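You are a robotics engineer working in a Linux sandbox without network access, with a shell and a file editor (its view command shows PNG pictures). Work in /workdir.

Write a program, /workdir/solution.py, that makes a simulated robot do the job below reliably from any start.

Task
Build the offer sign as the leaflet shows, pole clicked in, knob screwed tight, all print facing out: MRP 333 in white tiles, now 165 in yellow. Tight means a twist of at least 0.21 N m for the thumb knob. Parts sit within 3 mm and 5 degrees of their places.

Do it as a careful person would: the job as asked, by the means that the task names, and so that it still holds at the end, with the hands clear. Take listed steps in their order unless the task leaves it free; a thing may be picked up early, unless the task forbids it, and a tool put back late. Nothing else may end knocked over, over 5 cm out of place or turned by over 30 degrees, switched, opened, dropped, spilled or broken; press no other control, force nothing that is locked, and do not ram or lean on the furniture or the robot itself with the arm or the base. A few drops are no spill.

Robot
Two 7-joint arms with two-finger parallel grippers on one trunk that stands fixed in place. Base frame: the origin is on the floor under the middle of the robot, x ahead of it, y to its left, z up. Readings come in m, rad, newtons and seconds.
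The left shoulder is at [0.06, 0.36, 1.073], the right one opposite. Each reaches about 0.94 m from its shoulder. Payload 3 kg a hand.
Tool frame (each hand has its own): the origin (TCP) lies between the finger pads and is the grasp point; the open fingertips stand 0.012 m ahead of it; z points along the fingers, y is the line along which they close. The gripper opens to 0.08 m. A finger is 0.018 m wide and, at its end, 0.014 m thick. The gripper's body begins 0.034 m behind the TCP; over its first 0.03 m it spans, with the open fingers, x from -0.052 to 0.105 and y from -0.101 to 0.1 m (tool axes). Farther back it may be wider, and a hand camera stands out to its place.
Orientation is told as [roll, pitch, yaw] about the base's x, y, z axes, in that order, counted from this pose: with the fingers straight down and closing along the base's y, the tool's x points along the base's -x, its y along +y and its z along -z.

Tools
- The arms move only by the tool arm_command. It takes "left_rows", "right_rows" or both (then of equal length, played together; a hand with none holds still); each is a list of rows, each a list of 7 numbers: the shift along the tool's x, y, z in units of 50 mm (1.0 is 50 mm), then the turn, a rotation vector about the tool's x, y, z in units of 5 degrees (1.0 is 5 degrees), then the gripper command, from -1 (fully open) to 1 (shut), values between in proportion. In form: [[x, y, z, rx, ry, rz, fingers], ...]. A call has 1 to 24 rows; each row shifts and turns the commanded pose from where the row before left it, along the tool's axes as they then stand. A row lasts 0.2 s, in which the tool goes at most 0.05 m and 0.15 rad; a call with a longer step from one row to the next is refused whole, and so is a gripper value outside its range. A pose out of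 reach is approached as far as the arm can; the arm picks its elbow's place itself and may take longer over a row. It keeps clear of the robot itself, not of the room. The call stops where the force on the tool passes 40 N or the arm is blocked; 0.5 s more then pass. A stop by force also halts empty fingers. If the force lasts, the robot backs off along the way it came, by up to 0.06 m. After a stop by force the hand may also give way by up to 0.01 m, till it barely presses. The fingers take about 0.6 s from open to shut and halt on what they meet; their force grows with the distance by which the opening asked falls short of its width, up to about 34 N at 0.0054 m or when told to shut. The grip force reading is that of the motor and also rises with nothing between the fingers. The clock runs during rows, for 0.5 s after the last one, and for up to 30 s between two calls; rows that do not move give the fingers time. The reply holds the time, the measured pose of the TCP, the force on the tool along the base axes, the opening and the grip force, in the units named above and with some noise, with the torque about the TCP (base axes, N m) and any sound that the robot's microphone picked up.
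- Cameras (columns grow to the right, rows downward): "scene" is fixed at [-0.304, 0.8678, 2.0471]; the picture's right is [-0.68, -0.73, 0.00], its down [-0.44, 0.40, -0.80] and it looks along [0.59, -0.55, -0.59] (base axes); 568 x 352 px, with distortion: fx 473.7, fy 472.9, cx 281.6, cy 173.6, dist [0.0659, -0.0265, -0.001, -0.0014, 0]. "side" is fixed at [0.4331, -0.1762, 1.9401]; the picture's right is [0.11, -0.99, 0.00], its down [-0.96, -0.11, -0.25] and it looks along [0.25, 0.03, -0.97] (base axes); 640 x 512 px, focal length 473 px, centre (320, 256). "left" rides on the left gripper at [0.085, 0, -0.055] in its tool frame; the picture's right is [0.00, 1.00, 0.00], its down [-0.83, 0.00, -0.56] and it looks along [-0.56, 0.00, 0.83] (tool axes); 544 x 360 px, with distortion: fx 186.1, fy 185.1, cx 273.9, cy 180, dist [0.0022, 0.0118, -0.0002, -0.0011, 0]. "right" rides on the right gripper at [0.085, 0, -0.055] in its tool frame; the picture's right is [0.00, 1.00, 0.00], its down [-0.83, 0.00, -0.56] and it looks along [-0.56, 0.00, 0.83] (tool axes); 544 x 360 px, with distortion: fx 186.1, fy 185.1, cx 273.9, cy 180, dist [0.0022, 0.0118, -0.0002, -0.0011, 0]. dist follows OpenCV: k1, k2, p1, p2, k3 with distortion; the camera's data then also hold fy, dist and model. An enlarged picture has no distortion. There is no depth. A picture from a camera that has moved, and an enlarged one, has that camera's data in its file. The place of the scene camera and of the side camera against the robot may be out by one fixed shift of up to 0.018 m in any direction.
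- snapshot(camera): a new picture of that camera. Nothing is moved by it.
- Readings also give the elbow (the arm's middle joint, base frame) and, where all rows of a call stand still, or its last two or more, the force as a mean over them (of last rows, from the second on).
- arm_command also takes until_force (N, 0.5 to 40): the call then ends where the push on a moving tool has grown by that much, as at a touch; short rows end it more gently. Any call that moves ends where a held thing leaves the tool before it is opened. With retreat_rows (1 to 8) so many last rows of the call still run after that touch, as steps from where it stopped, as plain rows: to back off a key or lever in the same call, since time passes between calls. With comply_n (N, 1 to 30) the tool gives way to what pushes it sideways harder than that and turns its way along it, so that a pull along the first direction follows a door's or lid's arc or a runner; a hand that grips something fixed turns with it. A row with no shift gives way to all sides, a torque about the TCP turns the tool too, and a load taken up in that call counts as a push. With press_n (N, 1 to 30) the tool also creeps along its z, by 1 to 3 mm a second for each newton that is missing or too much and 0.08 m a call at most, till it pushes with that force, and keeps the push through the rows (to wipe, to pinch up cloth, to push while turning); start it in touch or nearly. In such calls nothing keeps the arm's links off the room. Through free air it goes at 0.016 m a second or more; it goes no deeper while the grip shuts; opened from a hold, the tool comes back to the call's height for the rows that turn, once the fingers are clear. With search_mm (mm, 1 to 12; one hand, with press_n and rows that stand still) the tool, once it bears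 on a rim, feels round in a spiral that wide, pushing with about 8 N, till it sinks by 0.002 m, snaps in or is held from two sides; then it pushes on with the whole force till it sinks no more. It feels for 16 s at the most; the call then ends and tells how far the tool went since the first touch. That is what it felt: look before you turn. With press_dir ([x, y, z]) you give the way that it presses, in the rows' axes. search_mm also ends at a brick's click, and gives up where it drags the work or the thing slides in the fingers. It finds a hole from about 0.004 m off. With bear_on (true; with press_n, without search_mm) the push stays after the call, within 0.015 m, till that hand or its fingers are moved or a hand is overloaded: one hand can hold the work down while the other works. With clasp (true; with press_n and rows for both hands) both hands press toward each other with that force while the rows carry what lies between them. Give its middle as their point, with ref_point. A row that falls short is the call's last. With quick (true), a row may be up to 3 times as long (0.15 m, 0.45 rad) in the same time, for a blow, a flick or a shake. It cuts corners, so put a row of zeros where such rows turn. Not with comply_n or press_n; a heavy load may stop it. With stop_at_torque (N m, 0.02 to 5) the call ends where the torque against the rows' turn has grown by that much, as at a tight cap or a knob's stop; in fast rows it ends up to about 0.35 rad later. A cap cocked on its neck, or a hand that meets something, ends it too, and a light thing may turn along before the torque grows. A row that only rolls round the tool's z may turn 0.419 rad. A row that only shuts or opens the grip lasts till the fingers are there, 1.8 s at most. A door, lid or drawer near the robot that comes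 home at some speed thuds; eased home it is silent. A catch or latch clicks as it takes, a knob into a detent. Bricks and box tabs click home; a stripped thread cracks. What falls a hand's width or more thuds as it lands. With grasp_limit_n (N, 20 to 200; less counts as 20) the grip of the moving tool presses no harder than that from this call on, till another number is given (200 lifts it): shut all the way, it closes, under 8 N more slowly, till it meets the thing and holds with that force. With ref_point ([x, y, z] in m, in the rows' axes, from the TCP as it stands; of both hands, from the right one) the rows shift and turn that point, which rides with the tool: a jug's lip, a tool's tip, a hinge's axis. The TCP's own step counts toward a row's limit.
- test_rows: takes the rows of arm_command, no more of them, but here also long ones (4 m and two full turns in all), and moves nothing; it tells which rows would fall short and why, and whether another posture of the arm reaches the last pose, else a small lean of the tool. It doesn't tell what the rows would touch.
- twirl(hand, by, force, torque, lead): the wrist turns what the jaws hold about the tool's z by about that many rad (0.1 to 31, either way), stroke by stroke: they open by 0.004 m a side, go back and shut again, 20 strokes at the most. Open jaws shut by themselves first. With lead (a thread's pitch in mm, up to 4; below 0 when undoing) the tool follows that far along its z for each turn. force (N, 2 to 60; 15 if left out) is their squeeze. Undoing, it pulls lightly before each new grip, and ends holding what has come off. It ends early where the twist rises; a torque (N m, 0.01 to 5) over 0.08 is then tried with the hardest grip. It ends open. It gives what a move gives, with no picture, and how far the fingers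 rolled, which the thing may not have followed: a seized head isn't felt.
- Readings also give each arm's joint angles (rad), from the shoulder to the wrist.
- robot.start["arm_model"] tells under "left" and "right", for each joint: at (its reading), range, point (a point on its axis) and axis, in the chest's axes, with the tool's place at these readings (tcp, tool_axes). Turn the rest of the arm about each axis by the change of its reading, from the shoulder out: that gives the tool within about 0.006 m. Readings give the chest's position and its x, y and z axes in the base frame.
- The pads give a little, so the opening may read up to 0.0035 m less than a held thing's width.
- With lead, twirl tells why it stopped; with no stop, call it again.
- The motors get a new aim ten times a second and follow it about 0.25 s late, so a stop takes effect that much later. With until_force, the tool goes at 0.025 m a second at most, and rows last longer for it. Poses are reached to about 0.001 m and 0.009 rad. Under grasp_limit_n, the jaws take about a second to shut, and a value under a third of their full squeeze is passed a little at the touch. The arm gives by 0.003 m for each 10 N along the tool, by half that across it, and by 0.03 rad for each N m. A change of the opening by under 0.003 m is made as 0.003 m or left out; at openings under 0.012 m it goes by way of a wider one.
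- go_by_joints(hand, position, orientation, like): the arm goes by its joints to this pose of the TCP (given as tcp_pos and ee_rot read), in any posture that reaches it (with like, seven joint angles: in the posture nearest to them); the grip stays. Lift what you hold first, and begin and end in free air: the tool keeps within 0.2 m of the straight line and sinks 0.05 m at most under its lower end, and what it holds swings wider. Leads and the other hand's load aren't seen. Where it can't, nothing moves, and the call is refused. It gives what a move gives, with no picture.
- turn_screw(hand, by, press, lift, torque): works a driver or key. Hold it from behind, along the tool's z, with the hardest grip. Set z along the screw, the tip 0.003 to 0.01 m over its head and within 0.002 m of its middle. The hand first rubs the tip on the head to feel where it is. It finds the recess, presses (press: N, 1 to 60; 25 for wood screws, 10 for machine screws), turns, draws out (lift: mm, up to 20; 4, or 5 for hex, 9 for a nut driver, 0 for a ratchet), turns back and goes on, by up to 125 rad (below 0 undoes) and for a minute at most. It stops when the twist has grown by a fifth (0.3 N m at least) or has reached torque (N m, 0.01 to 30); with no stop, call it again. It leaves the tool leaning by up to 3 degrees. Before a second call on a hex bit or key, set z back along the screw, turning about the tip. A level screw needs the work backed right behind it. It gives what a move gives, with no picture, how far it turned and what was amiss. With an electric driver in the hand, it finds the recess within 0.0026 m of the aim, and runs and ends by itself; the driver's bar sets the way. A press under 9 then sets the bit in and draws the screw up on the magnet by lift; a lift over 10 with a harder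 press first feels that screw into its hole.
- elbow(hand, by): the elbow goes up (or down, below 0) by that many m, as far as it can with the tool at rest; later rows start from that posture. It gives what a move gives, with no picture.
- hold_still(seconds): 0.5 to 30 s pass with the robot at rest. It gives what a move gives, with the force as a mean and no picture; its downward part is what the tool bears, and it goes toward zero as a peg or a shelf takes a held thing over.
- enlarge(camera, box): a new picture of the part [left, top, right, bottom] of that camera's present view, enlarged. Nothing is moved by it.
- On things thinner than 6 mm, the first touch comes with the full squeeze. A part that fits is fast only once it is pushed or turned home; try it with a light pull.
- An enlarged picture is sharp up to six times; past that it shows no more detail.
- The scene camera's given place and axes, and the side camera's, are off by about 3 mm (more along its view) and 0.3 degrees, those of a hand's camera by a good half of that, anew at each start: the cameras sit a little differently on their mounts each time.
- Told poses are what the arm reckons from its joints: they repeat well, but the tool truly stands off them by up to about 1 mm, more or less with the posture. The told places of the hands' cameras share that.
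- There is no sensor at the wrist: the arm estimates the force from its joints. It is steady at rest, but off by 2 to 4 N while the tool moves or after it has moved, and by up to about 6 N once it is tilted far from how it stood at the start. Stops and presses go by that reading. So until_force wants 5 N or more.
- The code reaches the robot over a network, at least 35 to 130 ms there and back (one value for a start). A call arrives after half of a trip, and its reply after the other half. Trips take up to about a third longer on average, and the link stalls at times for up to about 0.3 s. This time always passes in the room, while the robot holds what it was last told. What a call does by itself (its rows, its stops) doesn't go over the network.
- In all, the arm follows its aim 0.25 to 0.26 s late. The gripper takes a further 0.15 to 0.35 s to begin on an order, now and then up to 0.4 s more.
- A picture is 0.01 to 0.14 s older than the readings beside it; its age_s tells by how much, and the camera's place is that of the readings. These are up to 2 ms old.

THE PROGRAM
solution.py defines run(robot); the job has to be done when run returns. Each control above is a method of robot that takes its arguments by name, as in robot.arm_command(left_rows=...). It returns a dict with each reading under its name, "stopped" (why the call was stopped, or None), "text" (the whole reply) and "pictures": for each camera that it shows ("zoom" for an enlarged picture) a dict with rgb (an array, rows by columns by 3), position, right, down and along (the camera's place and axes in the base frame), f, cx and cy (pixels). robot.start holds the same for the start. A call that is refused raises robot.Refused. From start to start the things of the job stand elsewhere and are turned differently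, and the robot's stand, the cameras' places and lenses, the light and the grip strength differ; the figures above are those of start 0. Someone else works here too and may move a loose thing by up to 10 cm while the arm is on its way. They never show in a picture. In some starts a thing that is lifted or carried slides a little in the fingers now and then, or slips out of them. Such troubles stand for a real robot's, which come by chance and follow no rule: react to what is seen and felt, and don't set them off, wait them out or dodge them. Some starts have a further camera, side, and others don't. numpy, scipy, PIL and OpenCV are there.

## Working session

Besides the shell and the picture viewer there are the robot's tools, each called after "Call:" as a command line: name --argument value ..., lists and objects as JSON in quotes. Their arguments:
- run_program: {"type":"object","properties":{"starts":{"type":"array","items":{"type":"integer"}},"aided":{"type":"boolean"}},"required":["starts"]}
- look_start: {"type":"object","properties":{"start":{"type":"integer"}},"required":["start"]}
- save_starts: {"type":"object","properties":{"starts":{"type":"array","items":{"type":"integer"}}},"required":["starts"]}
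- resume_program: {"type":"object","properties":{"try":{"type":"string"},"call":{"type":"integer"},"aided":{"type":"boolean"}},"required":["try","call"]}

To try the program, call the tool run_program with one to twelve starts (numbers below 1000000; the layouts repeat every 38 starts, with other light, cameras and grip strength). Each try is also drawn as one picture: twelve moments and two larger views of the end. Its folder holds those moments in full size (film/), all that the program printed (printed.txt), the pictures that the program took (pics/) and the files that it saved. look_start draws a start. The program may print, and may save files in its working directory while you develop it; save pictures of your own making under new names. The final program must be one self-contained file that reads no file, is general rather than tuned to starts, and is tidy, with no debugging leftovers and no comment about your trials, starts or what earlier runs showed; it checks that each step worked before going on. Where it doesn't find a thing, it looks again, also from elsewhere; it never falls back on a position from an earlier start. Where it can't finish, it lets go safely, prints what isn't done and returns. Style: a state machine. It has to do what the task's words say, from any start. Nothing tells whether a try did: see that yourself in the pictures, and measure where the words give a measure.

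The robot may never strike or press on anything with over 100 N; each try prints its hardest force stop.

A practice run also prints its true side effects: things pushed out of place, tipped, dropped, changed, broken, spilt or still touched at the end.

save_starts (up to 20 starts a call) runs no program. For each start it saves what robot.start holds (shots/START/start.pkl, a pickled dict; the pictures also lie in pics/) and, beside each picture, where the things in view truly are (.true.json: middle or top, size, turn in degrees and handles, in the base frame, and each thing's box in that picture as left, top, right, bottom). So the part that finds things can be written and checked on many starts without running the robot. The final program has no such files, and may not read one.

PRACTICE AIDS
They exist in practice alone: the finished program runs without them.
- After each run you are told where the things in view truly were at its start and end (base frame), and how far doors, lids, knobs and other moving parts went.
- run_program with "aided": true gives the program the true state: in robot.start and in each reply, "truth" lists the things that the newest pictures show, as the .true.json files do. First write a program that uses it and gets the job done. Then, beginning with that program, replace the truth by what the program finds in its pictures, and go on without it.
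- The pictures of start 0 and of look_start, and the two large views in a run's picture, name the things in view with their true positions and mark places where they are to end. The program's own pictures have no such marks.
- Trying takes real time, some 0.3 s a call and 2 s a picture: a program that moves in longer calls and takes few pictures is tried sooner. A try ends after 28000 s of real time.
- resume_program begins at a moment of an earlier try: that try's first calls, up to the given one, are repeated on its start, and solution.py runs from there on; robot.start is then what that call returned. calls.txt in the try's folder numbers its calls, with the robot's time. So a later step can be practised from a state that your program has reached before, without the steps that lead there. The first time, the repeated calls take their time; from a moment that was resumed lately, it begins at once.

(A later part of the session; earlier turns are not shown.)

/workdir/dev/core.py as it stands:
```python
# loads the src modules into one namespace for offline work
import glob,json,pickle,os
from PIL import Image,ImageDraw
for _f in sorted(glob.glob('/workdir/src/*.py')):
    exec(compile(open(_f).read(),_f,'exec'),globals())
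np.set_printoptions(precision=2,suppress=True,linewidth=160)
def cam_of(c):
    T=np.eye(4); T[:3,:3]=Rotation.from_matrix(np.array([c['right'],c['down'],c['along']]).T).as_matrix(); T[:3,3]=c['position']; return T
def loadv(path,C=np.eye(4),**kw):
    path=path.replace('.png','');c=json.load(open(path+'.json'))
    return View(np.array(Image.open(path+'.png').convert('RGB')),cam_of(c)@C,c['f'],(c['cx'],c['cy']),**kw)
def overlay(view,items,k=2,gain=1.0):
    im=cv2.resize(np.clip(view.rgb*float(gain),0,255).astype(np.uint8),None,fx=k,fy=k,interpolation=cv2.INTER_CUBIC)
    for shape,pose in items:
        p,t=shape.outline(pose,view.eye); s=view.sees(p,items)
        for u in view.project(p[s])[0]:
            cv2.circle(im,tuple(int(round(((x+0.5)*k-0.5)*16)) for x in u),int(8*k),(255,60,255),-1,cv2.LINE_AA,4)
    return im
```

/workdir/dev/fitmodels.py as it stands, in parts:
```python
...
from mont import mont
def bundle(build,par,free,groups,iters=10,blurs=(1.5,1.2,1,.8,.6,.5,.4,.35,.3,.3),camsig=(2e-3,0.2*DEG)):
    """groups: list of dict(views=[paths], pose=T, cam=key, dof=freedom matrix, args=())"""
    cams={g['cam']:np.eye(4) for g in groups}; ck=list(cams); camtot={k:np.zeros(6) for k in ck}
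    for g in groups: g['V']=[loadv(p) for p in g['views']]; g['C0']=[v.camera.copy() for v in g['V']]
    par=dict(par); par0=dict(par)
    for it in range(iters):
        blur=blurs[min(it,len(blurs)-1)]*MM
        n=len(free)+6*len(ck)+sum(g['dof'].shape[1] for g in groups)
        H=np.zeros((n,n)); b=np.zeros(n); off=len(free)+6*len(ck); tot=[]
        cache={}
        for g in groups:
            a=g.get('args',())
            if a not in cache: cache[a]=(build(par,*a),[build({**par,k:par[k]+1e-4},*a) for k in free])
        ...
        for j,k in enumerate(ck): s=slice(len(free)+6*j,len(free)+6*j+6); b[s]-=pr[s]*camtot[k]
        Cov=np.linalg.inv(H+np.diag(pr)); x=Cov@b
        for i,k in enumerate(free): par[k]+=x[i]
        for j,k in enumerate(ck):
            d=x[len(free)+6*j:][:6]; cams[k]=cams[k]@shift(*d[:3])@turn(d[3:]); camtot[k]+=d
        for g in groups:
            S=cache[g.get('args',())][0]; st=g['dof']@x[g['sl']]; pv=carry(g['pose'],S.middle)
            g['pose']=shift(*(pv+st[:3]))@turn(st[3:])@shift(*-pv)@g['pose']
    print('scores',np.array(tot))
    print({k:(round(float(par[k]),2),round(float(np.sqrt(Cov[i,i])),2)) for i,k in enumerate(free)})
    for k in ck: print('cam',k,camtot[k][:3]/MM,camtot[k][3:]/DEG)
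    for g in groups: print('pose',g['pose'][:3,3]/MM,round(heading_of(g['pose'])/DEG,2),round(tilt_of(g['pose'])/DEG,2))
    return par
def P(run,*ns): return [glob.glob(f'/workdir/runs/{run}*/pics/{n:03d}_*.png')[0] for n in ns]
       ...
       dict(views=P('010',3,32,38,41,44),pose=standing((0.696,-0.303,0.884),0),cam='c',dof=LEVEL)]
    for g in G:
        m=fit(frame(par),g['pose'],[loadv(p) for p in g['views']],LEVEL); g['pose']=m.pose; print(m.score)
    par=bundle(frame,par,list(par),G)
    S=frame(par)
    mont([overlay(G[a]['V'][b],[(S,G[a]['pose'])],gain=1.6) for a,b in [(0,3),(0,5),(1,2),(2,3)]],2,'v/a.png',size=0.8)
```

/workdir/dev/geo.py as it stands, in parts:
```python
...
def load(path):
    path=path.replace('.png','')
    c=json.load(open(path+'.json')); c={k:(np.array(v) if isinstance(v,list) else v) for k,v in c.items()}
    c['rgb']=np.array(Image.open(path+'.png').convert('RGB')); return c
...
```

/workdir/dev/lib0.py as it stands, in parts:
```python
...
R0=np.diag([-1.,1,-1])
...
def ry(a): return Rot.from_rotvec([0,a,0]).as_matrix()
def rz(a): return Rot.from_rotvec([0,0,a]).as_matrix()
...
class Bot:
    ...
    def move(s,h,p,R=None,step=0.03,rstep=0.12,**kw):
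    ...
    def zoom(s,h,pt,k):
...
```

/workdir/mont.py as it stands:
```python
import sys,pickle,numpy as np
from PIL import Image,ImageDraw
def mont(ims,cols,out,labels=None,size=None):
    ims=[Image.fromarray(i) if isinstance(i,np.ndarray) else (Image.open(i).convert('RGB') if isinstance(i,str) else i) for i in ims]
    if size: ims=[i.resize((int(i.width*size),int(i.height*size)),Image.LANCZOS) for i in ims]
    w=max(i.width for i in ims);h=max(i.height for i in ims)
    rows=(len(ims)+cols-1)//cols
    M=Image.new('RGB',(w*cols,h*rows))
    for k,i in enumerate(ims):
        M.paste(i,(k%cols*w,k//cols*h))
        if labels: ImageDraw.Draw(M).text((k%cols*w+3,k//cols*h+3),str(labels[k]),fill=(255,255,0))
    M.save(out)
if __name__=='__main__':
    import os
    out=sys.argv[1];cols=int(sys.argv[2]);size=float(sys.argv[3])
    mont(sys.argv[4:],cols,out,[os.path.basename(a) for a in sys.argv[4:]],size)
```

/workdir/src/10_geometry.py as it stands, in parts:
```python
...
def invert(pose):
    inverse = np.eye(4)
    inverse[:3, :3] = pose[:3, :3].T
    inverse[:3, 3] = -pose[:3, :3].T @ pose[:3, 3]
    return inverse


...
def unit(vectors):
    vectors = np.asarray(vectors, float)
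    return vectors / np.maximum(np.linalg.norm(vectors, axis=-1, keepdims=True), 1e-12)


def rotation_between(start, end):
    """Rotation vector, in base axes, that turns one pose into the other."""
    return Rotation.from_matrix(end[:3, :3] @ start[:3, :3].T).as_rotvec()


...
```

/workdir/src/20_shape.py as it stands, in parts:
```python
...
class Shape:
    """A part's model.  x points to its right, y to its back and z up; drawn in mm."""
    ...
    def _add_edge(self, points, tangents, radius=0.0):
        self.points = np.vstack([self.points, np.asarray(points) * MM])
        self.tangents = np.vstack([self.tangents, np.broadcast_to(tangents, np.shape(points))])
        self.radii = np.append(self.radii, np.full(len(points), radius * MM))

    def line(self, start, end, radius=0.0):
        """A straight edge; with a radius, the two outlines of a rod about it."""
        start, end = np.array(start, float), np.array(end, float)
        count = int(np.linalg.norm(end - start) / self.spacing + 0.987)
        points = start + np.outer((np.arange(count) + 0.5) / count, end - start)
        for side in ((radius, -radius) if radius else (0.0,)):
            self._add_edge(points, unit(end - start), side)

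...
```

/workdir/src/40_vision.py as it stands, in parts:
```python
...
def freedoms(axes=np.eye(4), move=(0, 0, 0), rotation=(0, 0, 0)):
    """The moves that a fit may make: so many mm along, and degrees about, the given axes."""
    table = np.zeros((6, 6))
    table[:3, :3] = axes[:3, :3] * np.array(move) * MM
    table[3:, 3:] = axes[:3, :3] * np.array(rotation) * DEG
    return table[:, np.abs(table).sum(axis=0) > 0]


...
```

View /workdir/v/b.png

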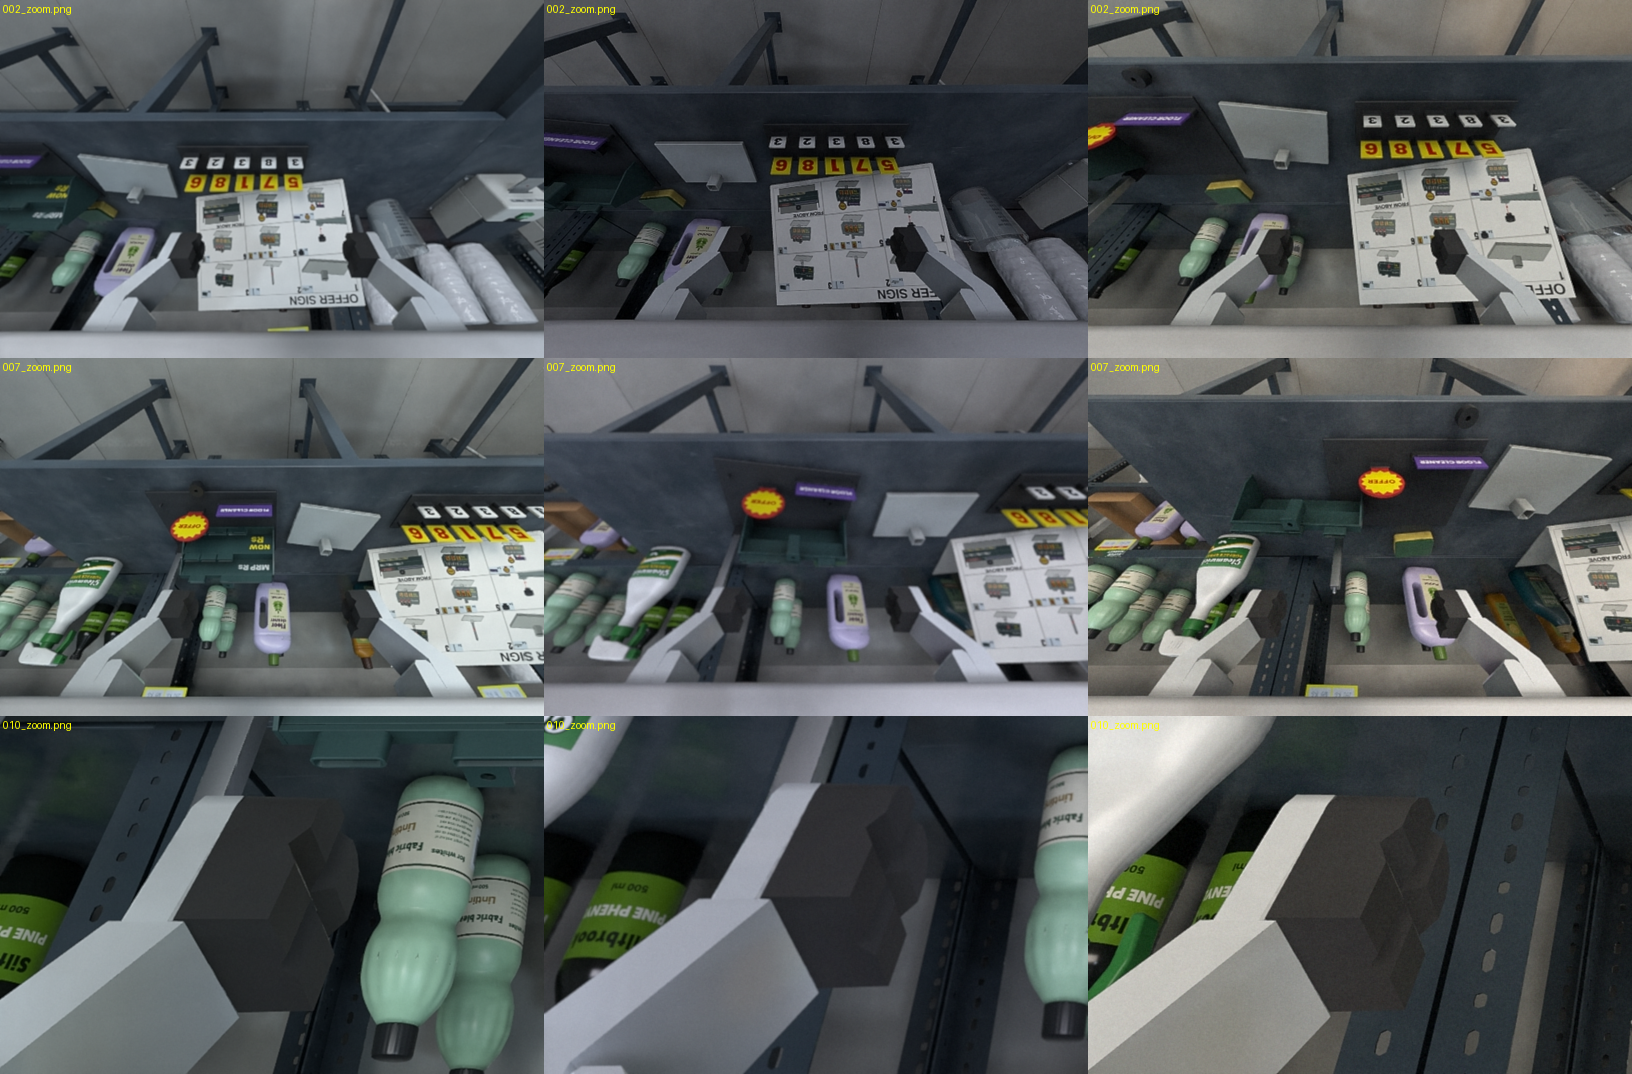

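```bash
cd /workdir && cat >> dev/core.py <<'E'
def tool_of(r,h):
    T=np.eye(4); T[:3,:3]=Rotation.from_euler('xyz',r[h+'_ee_rot']).as_matrix()@np.diag([-1.,1,-1]); T[:3,3]=r[h+'_tcp_pos']; return T
def mount_of(start,h):
    d=pickle.load(open(f'/workdir/shots/{start}/start.pkl','rb'))
    return invert(tool_of(d,h))@cam_of(d['pictures'][h])
E
cat > dev/fitfinger.py <<'E'
import sys; sys.path.insert(0,'dev'); sys.path.insert(0,'.')
from fitmodels import *
M=mount_of(21,'right')
a,b=[loadv(p) for p in P('010',4,5)]
def ray(v,u): return unit(M[:3,:3]@np.array([*(np.array(u)+.5-.5-v.centre)/v.focal,1]))
def tri(u1,u2):
    o1=M[:3,3];d1=ray(a,u1);o2=M[:3,3]*[1,-1,1];d2=ray(b,u2)*[1,-1,1]
    t=np.linalg.lstsq(np.c_[d1,-d2],o2-o1,rcond=None)[0]
    p=(o1+t[0]*d1+o2+t[1]*d2)/2/MM; return p*[1,-1,1]-[0,40,0]
for n,u1,u2 in [('A',(183,67),(356,66)),('B',(219,67),(315,66)),('C',(302,68),(238,66)),('D',(162,174),(372,173)),('E',(116,174),(418,174)),('F',(167,176),(364,175)),('G',(217,260),(318,259)),('H',(282,254),(250,254)),('I',(246,173),(289,173)),('J',(90,176),(444,176))]: print(n,tri(u1,u2))
print(M)
E
python3 dev/fitfinger.py
```

```text
A [-102.17   93.15  101.51]
B [ 226.53 -132.22 -176.14]
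C [-77.33  42.7   80.35]
D [ 257.57 -152.25 -167.73]
E [ 260.54 -166.12 -169.51]
F [ 191.19 -108.06 -124.58]
G [ 329.39 -165.75 -183.09]
H [ 215.97  -96.16 -125.24]
I [ 297.9  -152.03 -193.91]
J [ 262.81 -174.28 -170.38]
[[ 0.   -0.83 -0.56  0.08]
 [ 1.    0.    0.   -0.  ]
 [-0.   -0.56  0.83 -0.06]
 [ 0.    0.    0.    1.  ]]
```

```bash
cd /workdir && cat > dev/fitfinger.py <<'E'
import sys; sys.path.insert(0,'dev'); sys.path.insert(0,'.')
from fitmodels import *
M=mount_of(21,'right')
a,b=[loadv(p) for p in P('010',4,11)]
def ray(v,u): return unit(M[:3,:3]@np.array([*(np.array(u)+.5-.5-v.centre)/v.focal,1]))
def tri(u1,u2):
    o1=M[:3,3]+[0,.04,0];d1=ray(a,u1);o2=M[:3,3]+[0,.005,0];d2=ray(b,u2)
    t=np.linalg.lstsq(np.c_[d1,-d2],o2-o1,rcond=None)[0]
    p=(o1+t[0]*d1+o2+t[1]*d2)/2/MM; return p*[1,-1,1]
for n,u1,u2 in [('A',(183,67),(118,66)),('B',(219,67),(154,66)),('C',(302,68),(230,67)),('D',(162,174),(138,173)),('E',(116,174),(94,174)),('F',(167,176),(149,175)),('G',(217,260),(163,260)),('H',(282,254),(226,253)),('J',(90,176),(82,175))]: print(n,tri(u1,u2))
E
python3 dev/fitfinger.py; python3 - <<'E'
from PIL import Image
im=Image.open('/workdir/runs/011_start10/pics/002_zoom.png').crop((60,200,484,358)).resize((1696,632),Image.BICUBIC); im.save('/workdir/v/b.png')
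E
```

```text
A [ 7.33 15.53  8.99]
B [ 7.32 10.81  8.99]
C [ 5.14  0.99 10.67]
D [ 7.51 10.6  -6.5 ]
E [ 8.   15.46 -6.88]
F [ 8.79  9.09 -7.57]
G [-9.75  9.06 -7.3 ]
H [-9.8   1.17 -6.46]
J [11.12 15.91 -9.07]
```

View /workdir/v/b.png

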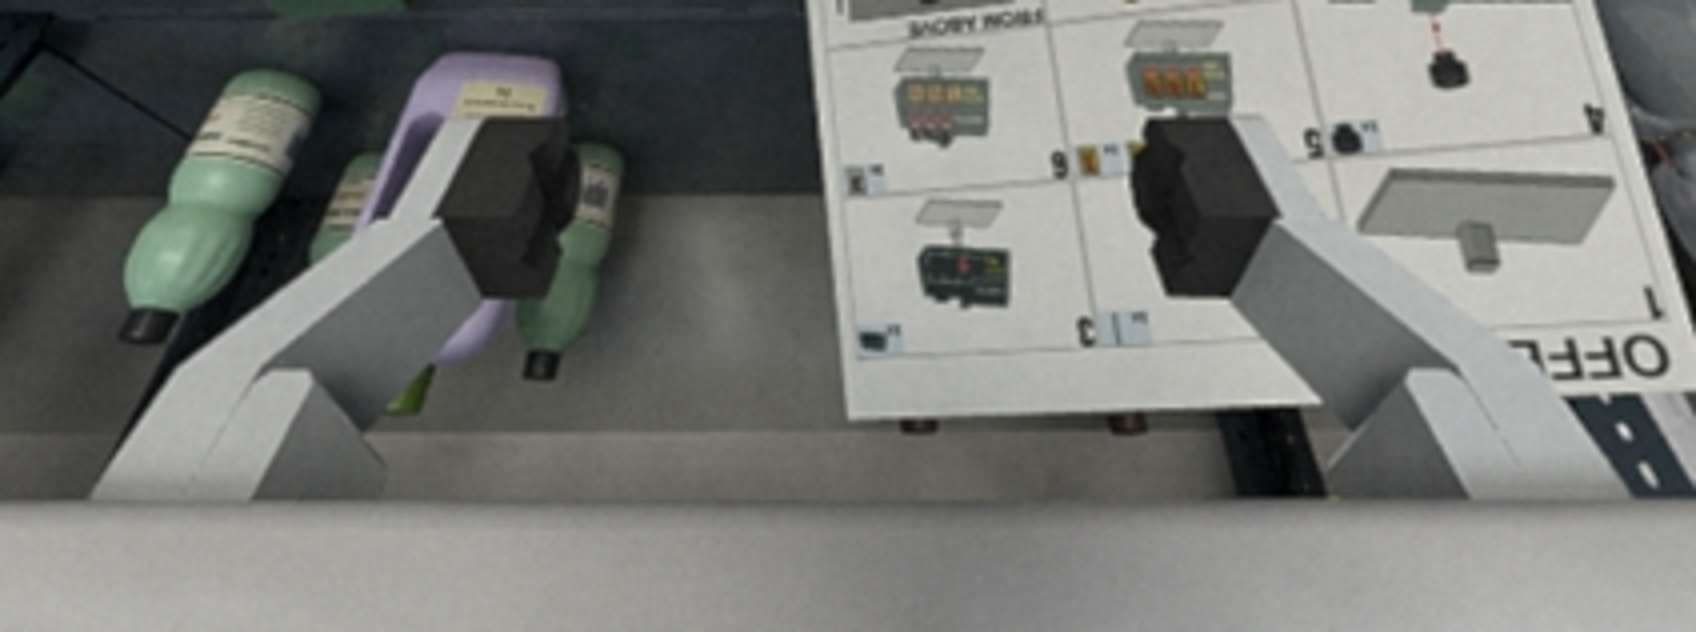

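```bash
cd /workdir && python3 - <<'E'
s=open('dev/fitmodels.py').read()
s=s.replace("for g in groups: g['V']=[loadv(p) for p in g['views']]; g['C0']=[v.camera.copy() for v in g['V']]",
"for g in groups: g['V']=[loadv(p) if isinstance(p,str) else p for p in g['views']]; g['C0']=[v.camera.copy() for v in g['V']]")
s=s.replace("    print('scores',np.array(tot))\n","    bundle.cams=cams; bundle.tot=camtot\n    print('scores',np.array(tot))\n")
s=s.replace("    for g in groups: print('pose'","    for g in groups:\n      if g['dof'].shape[1]: print('pose'")
open('dev/fitmodels.py','w').write(s)
E
cat > dev/fitfinger.py <<'E'
import sys; sys.path.insert(0,'dev'); sys.path.insert(0,'.')
from fitmodels import *
def fingers(p,gap):
    S=Shape(1.5)
    for s in(-1,1):
        def L(a,b,n=None): S.line(*[(x,s*(gap/2+y),z) for x,y,z in(a,b)])
        def LL(a,b,n):
            a,b=[np.array((x,s*(gap/2+y),z)) for x,y,z in(a,b)]
            S._add_edge(a+np.outer((np.arange(n)+1)/(n+1),b-a),unit(b-a))
        x=p['x']
        LL((x,p['a0'],p['zt']),(x,p['a1'],p['zb']),9)
        LL((x,p['b0'],p['zt']),(x,p['b1'],p['zb']),9)
        LL((x,1,p['zt']),(x,p['b0'],p['zt']),9)
        LL((x,1,p['zb']),(x,p['a1'],p['zb']),5)
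        LL((-p['x2'],1,p['zb']),(-p['x2'],p['f'],p['zb']),5)
        LL((p['xs'],p['f'],p['zs']),(-p['xs2'],p['f'],p['zs']),9)
        LL((p['xs'],p['f'],p['zs']),(p['xs'],p['f1'],-20),9)
        LL((-p['xs2'],p['f'],p['zs']),(-p['xs2'],p['f2'],-16),7)
        LL((p['xs'],p['o0'],p['zs']),(p['xs'],p['o1'],-20),9)
    S.box((-1,1),(-1,1),(-200,-199),edges=False)
    return S
def toolview(path,M):
    v=loadv(path); v.camera=M.copy(); v.eye=M[:3,3]; return v
if __name__=='__main__':
    par=dict(x=8.8,x2=8.8,a0=9.8,a1=9.8,b0=14.5,b1=14.5,zt=9.1,zb=-6.2,f=8.2,xs=9.5,xs2=9.5,zs=-7,f1=19,f2=15.7,o0=16.2,o1=26)
    G=[];NO=np.zeros((6,0))
    for s in range(12):
        for h,ns in(('left',(5,6)),('right',(10,11))):
            M=mount_of(s,h); G.append(dict(views=[toolview(p,M) for p in P(f'011_start{s}/'[:-1]+'/../011_start%d'%s,*ns)] if 0 else [toolview(f'runs/011_start{s}/pics/{n:03d}_zoom.png',M) for n in ns],pose=np.eye(4),cam=f'{s}{h[0]}',dof=NO,args=(80,)))
    M=mount_of(21,'right')
    for g,ns in((80,(4,5)),(50,(7,)),(30,(9,)),(10,(11,))): G.append(dict(views=[toolview(p,M) for p in P('010',*ns)],pose=np.eye(4),cam='21r',dof=NO,args=(g,)))
    par=bundle(fingers,par,list(par),G,iters=14,blurs=(1.5,1.5,1.2,1,.8,.6,.5,.4,.35,.3,.25,.2),camsig=(1.5e-3,0.2*DEG))
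    T=np.array(list(bundle.tot.values()))/([MM]*3+[DEG]*3); print(T.mean(0),T.std(0))
    mont([overlay(G[a]['V'][b],[(fingers(par,*G[a]['args']),np.eye(4))],k=1,gain=1.4) for a,b in [(0,0),(5,1),(9,0),(24,0),(26,0),(27,0)]],3,'v/a.png')
E
python3 dev/fitfinger.py
```

```text
scores [0.42 0.79 0.89 0.88 0.94 0.92 0.93 0.94 0.91 0.93 0.88 0.94 0.92 0.94 0.88 0.95 0.83 0.9  0.9  0.95 0.3  0.4  0.86 0.93 0.92 0.93 0.84 0.87 0.82 0.87 0.88
 0.92 0.78 0.87 0.77 0.84 0.91 0.92 0.9  0.92 0.9  0.91 0.83 0.87 0.87 0.88 0.84 0.83 0.89 0.93 0.88 0.86 0.89]
{'x': (9.11, 0.32), 'x2': (8.54, 0.34), 'a0': (9.44, 0.09), 'a1': (9.46, 0.09), 'b0': (14.28, 0.1), 'b1': (14.4, 0.1), 'zt': (9.1, 0.31), 'zb': (-6.01, 0.3), 'f': (7.97, 0.08), 'xs': (9.35, 0.32), 'xs2': (8.63, 0.34), 'zs': (-6.57, 0.3), 'f1': (16.89, 0.25), 'f2': (12.92, 0.23), 'o0': (15.61, 0.14), 'o1': (24.77, 0.28)}
cam 0l [ 1.85 -0.44  0.27] [0.08 0.19 0.17]
cam 0r [ 2.11 -1.18  1.59] [ 0.03  0.03 -0.07]
cam 1l [0.71 1.32 2.13] [ 0.04  0.05 -0.04]
cam 1r [0.75 0.98 3.18] [ 0.01 -0.01  0.  ]
cam 2l [ 1.05 -0.87 -1.3 ] [-0.    0.05  0.07]
cam 2r [-1.5  -0.2  -0.54] [-0.03 -0.03  0.01]
cam 3l [-0.25  0.53 -2.21] [0.03 0.03 0.15]
cam 3r [0.06 2.67 1.09] [0.   0.05 0.12]
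cam 4l [ 0.78  0.37 -2.3 ] [-0.06  0.01  0.01]
cam 4r [0.1  0.77 1.88] [-0.01  0.06  0.07]
cam 5l [ 0.77 -1.4  -0.39] [0.02 0.2  0.33]
cam 5r [-1.21  0.14 -2.93] [-0.03 -0.01  0.13]
cam 6l [ 0.97 -0.01  1.23] [ 0.04  0.05 -0.07]
cam 6r [-1.52 -0.11  0.07] [0.   0.03 0.11]
cam 7l [-0.81 -0.1  -1.98] [-0.04  0.03  0.09]
cam 7r [-0.13  0.28  1.53] [0.03 0.03 0.07]
cam 8l [-0.63  1.61 -3.19] [-0.05 -0.05 -0.08]
cam 8r [-0.46 -1.74  1.48] [ 0.04 -0.1  -0.17]
cam 9l [-0.17 -0.13  1.78] [ 0.02 -0.01 -0.03]
cam 9r [ 1.27 -0.78  0.24] [-0.01  0.08  0.07]
cam 10l [-0.98  0.09 -3.8 ] [-0.03 -0.02  0.06]
cam 10r [ 1.09 -0.77  1.59] [ 0.01 -0.   -0.08]
cam 11l [-0.56  0.52  1.28] [-0.   -0.01  0.03]
cam 11r [-1.36 -0.75  0.74] [-0.03 -0.08 -0.01]
cam 21r [ 1.41 -1.16  0.43] [-0.09 -0.17  0.11]
[ 0.13 -0.01  0.07 -0.    0.02  0.04] [1.04 0.99 1.85 0.04 0.08 0.1 ]
```

View /workdir/v/a.png

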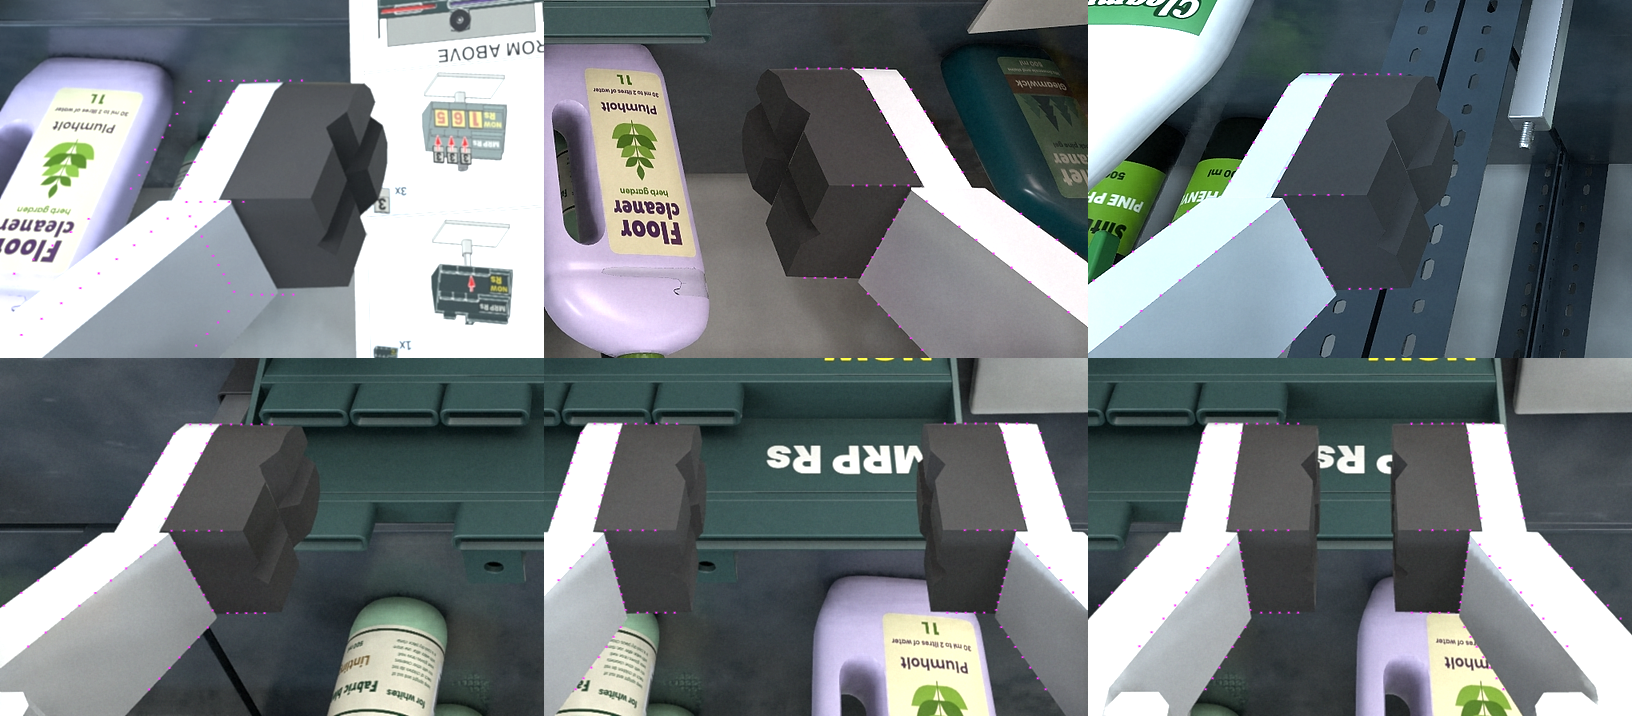

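```bash
cd /workdir && python3 - <<'E'
s=open('dev/fitfinger.py').read()
s=s.replace("p['x2']","p['x']").replace("p['xs2']","p['xs']").replace("p['a1']","p['a0']").replace("p['b1']","p['b0']")
s=s.replace("par=dict(x=8.8,x2=8.8,a0=9.8,a1=9.8,b0=14.5,b1=14.5,zt=9.1,zb=-6.2,f=8.2,xs=9.5,xs2=9.5,zs=-7,f1=19,f2=15.7,o0=16.2,o1=26)","par=dict(x=8.8,a0=9.5,b0=14.4,zt=9.1,zb=-6,f=8,xs=9,zs=-6.6,f1=17,f2=13,o0=15.6,o1=24.8)")
s=s.replace("    par=bundle(","""    init={}
    for g in G:
        if g['cam'] in init: continue
        M=g['views'][0].camera
        m=fit(fingers(par,80),np.eye(4),g['views'],freedoms(M,(3,3,5),(.3,.3,.3)),pivot=M[:3,3],tries=20)
        init[g['cam']]=invert(M)@invert(m.pose)@M; print(g['cam'],round(m.score,2),end='; ')
    par=bundle(""").replace("iters=14,blurs=(1.5,1.5,1.2,1,.8,.6,.5,.4,.35,.3,.25,.2),camsig=(1.5e-3,0.2*DEG))","iters=8,blurs=(.6,.5,.4,.35,.3,.25,.2),camsig=(1.5e-3,0.2*DEG),init=init)")
open('dev/fitfinger.py','w').write(s)
s=open('dev/fitmodels.py').read()
s=s.replace("camsig=(2e-3,0.2*DEG)):","camsig=(2e-3,0.2*DEG),init={}):").replace("    par=dict(par); par0","    for k,C in init.items(): cams[k]=C.copy(); camtot[k]=np.r_[C[:3,3],rotation_between(np.eye(4),C)]\n    par=dict(par); par0")
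open('dev/fitmodels.py','w').write(s)
E
python3 dev/fitfinger.py | grep -v '^cam'; python3 mont.py v/b.png 3 1.0 runs/006_start34/pics/0{07,16,17,25,26,28,32,35,38}_*.png
```

```text
0l 0.93; 0r 0.88; 1l 0.93; 1r 0.93; 2l 0.91; 2r 0.9; 3l 0.93; 3r 0.91; 4l 0.87; 4r 0.92; 5l 0.86; 5r 0.89; 6l 0.92; 6r 0.85; 7l 0.84; 7r 0.91; 8l 0.83; 8r 0.8; 9l 0.91; 9r 0.91; 10l 0.9; 10r 0.85; 11l 0.87; 11r 0.83; 21r 0.9; scores [0.94 0.94 0.89 0.88 0.94 0.9  0.93 0.95 0.91 0.93 0.88 0.94 0.92 0.94 0.87 0.95 0.83 0.9  0.89 0.95 0.84 0.88 0.86 0.93 0.9  0.92 0.84 0.86 0.82 0.87 0.9
 0.92 0.78 0.88 0.77 0.84 0.91 0.92 0.91 0.92 0.89 0.91 0.83 0.87 0.87 0.88 0.84 0.84 0.89 0.93 0.89 0.86 0.89]
{'x': (8.82, 0.04), 'a0': (9.43, 0.06), 'b0': (14.33, 0.07), 'zt': (9.3, 0.3), 'zb': (-5.82, 0.3), 'f': (7.99, 0.06), 'xs': (8.99, 0.05), 'zs': (-6.33, 0.3), 'f1': (17.07, 0.23), 'f2': (13.06, 0.21), 'o0': (15.65, 0.12), 'o1': (24.94, 0.26)}
[-0.12  0.19  0.11  0.   -0.    0.03] [1.17 1.08 2.14 0.04 0.06 0.08]
```

View /workdir/v/b.png

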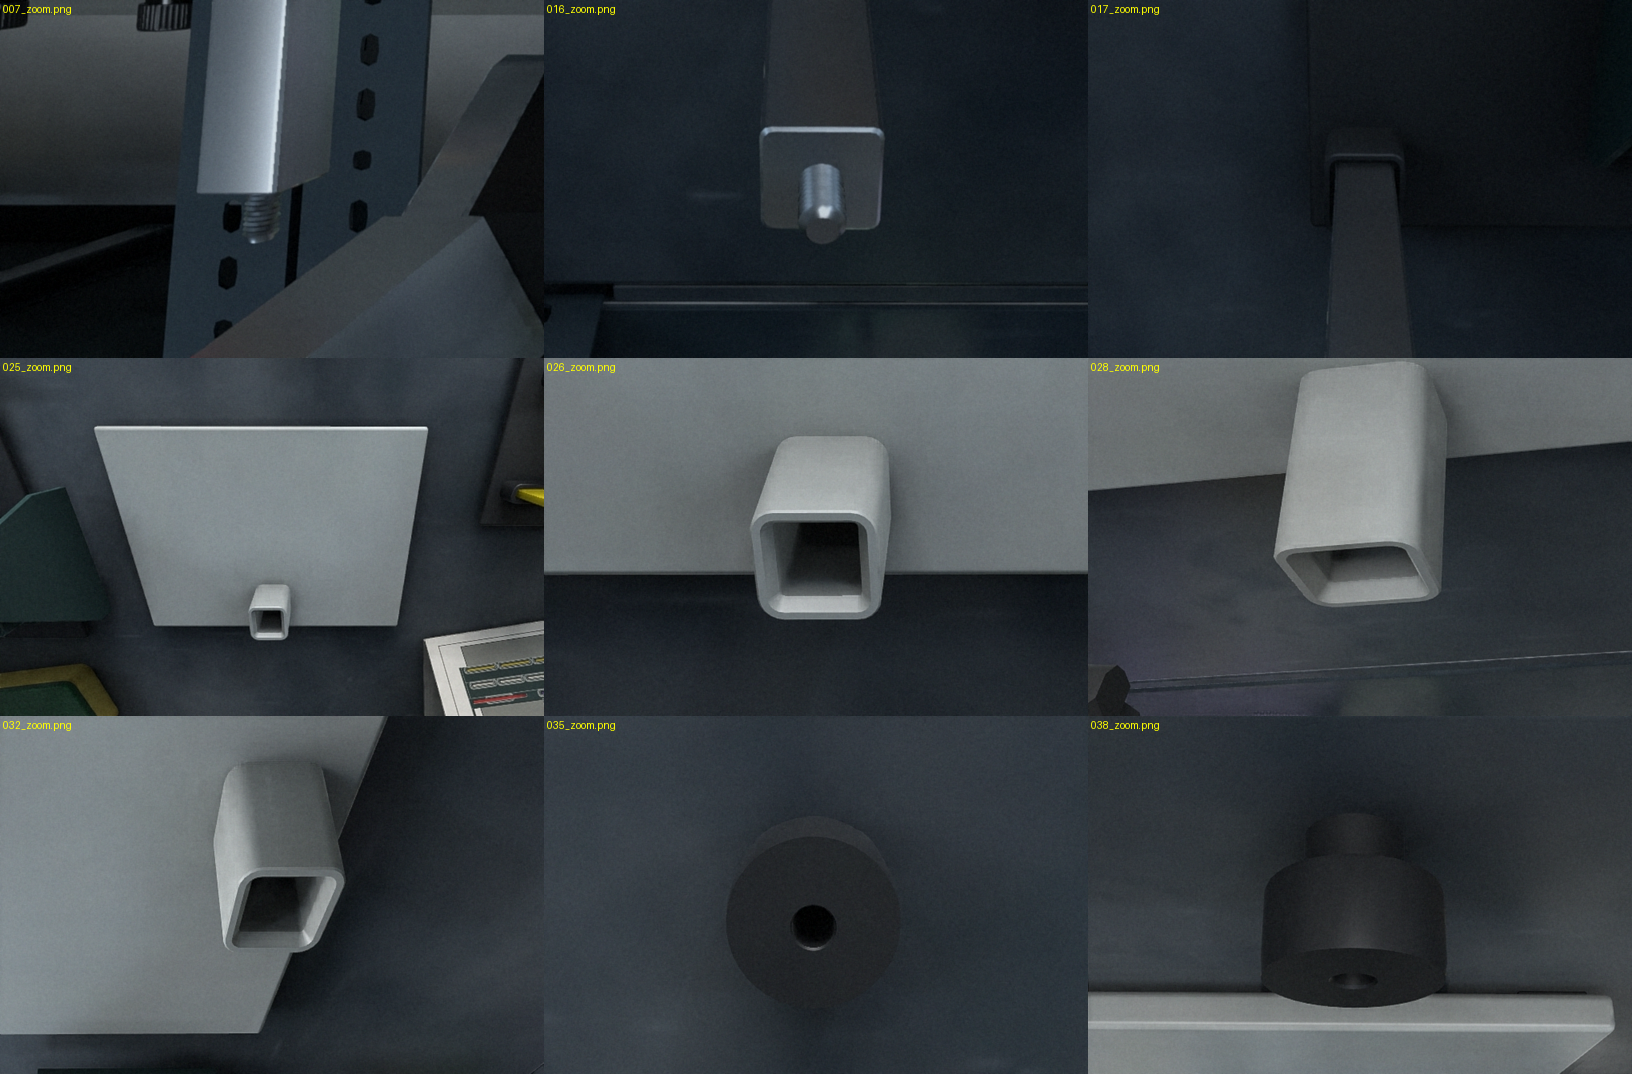

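```bash
cd /workdir
cat > dev/e7.py <<'E'
def run(robot):
    b=Bot(robot)
    for h in ('left','right'):
        robot.enlarge(camera=h,box=[120,215,240,295]); robot.enlarge(camera=h,box=[304,215,424,295])
    h='left'
    b.move(h,[0.60,0.30,1.12],ry(-15*D)@R0)
    b.move(h,[0.58,0.335,0.99],ry(-25*D)@R0)
    b.zoom(h,[0.63,0.335,0.91],2); b.zoom(h,[0.602,0.335,0.905],5); b.zoom(h,[0.658,0.335,0.92],5)
    b.move(h,[0.60,0.27,1.0],rz(-50*D)@ry(-10*D)@R0)
    b.zoom(h,[0.63,0.25,0.91],3)
    b.move(h,[0.60,0.4,1.15],R0)
    h='right'
    b.move(h,[0.56,-0.2,1.12],ry(-15*D)@R0)
    b.move(h,[0.56,-0.2,1.02],ry(-25*D)@R0)
    b.zoom(h,[0.595,-0.155,0.91],3.5); b.zoom(h,[0.615,-0.265,0.93],3); b.zoom(h,[0.7,-0.2,0.95],2.5)
    b.move(h,[0.56,-0.26,1.0],ry(-35*D)@R0)
    b.zoom(h,[0.615,-0.265,0.93],2.5)
    b.move(h,[0.60,-0.22,1.1],R0)
    b.move(h,[0.62,-0.25,1.06],rz(60*D)@ry(-10*D)@R0)
    b.zoom(h,[0.61,-0.22,0.92],2);b.zoom(h,[0.71,-0.2,0.94],2)
    b.move(h,[0.72,-0.2,1.1],R0)
    b.zoom(h,[0.7,-0.2,0.95],2); b.zoom(h,[0.68,-0.235,0.9],4.5); b.zoom(h,[0.7,-0.25,0.965],4); b.zoom(h,[0.73,-0.24,1.0],3.5)
    b.move(h,[0.72,-0.2,1.12],rz(90*D)@R0)
    b.zoom(h,[0.71,-0.2,0.95],2.2);b.zoom(h,[0.71,-0.24,0.95],3.5)
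E
cat dev/lib0.py dev/e7.py > solution.py
```

```text
(no output)
```

Call:
run_program --starts '[22]'

```text
start 22: the program ran to its end; ended at 23 s after 31 calls; force stops 0; side effects: none; picture: runs/012_start22/film.png
truly, at the start (base frame, m): sign foot middle [0.709, 0.022, 0.9], turned -91.0 degrees; sign frame middle [0.714, -0.203, 0.944], turned -90.0 degrees; name plate middle [0.595, -0.155, 0.906], turned -90.0 degrees; offer disc middle [0.615, -0.265, 0.929], turned -90.0 degrees; white number three tile middle [0.602, 0.449, 0.905], turned -90.0 degrees; white number three tile middle [0.602, 0.335, 0.905], turned -90.0 degrees; white number three tile middle [0.602, 0.221, 0.905], turned -90.0 degrees; yellow number one tile middle [0.658, 0.335, 0.914], turned -90.0 degrees; yellow number six tile middle [0.658, 0.221, 0.914], turned -90.0 degrees; yellow number five tile middle [0.658, 0.449, 0.914], turned -90.0 degrees; sign pole middle [0.75, -0.343, 0.974], turned -90.0 degrees; thumb knob middle [0.607, -0.415, 0.888], turned -152.0 degrees; yellow number eight tile middle [0.658, 0.278, 0.914], turned -90.0 degrees; white number two tile middle [0.602, 0.278, 0.905], turned -90.0 degrees; yellow number seven tile middle [0.658, 0.392, 0.914], turned -90.0 degrees; white number eight tile middle [0.602, 0.392, 0.905], turned -90.0 degrees
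truly, at the end (base frame, m): sign foot middle [0.709, 0.022, 0.9], turned -91.0 degrees; sign frame middle [0.714, -0.203, 0.944], turned -90.0 degrees; name plate middle [0.595, -0.155, 0.906], turned -90.0 degrees; offer disc middle [0.615, -0.265, 0.929], turned -90.0 degrees; white number three tile middle [0.602, 0.449, 0.905], turned -90.0 degrees; white number three tile middle [0.602, 0.335, 0.905], turned -90.0 degrees; white number three tile middle [0.602, 0.221, 0.905], turned -90.0 degrees; yellow number one tile middle [0.658, 0.335, 0.914], turned -90.0 degrees; yellow number six tile middle [0.658, 0.221, 0.914], turned -90.0 degrees; yellow number five tile middle [0.658, 0.449, 0.914], turned -90.0 degrees; sign pole middle [0.75, -0.343, 0.974], turned -90.0 degrees; thumb knob middle [0.607, -0.415, 0.888], turned -152.0 degrees; yellow number seven tile middle [0.658, 0.392, 0.914], turned -90.0 degrees; white number eight tile middle [0.602, 0.392, 0.905], turned -90.0 degrees; sign parts holder middle [0.67, -0.225, 0.895], turned -90.0 degrees; sponge middle [0.835, -0.16, 0.892]
left move [0.6  0.3  1.12] err [-0.8  0.5 -0.2] rot [ 0.   -0.07  0.11] F [2.2, 1.7, 1.0] t 1.5
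left move [0.58  0.335 0.99 ] err [ 0.4 -0.8  0.6] rot [ 0.   -0.21  0.  ] F [1.6, 1.2, 0.5] t 3.1
left move [0.6  0.27 1.  ] err [-0.1  0.3 -0.7] rot [-0.01  0.14 -0.04] F [-0.1, 2.2, -1.2] t 5.5
left move [0.6  0.4  1.15] err [0.7 0.6 0. ] rot [-0.29  0.17  0.12] F [0.6, -0.2, -0.5] t 7.8
right move [ 0.56 -0.2   1.12] err [-0.2  0.   0.7] rot [-0.    0.22  0.23] F [-0.3, -0.5, 0.0] t 9.3
right move [ 0.56 -0.2   1.02] err [ 0.1 -0.5 -0.4] rot [ 0.1  -0.21  0.05] F [-1.1, -0.8, 1.9] t 10.7
right move [ 0.56 -0.26  1.  ] err [0.6 0.4 0.3] rot [ 0.09 -0.07 -0.34] F [-1.6, -1.0, 0.0] t 12.1
right move [ 0.6  -0.22  1.1 ] err [-0.7  1.   0.4] rot [-0.06 -0.    0.29] F [-1.6, -0.4, 0.4] t 14.0
right move [ 0.62 -0.25  1.06] err [ 0.3 -0.2 -0.3] rot [-0.13 -0.05 -0.03] F [-1.5, 1.0, 1.0] t 16.4
right move [ 0.72 -0.2   1.1 ] err [-0.2 -1.4 -1.4] rot [-0.23  0.12 -0.29] F [0.3, 0.8, -0.5] t 18.9
right move [ 0.72 -0.2   1.12] err [ 0.3 -0.1  0. ] rot [0.4  0.12 0.3 ] F [-0.8, -1.0, -0.6] t 22.6
```

```bash
cd /workdir && python3 mont.py v/b.png 4 0.85 $(ls runs/012_start22/pics/*zoom.png | tail -n +5)
```

```text
(no output)
```

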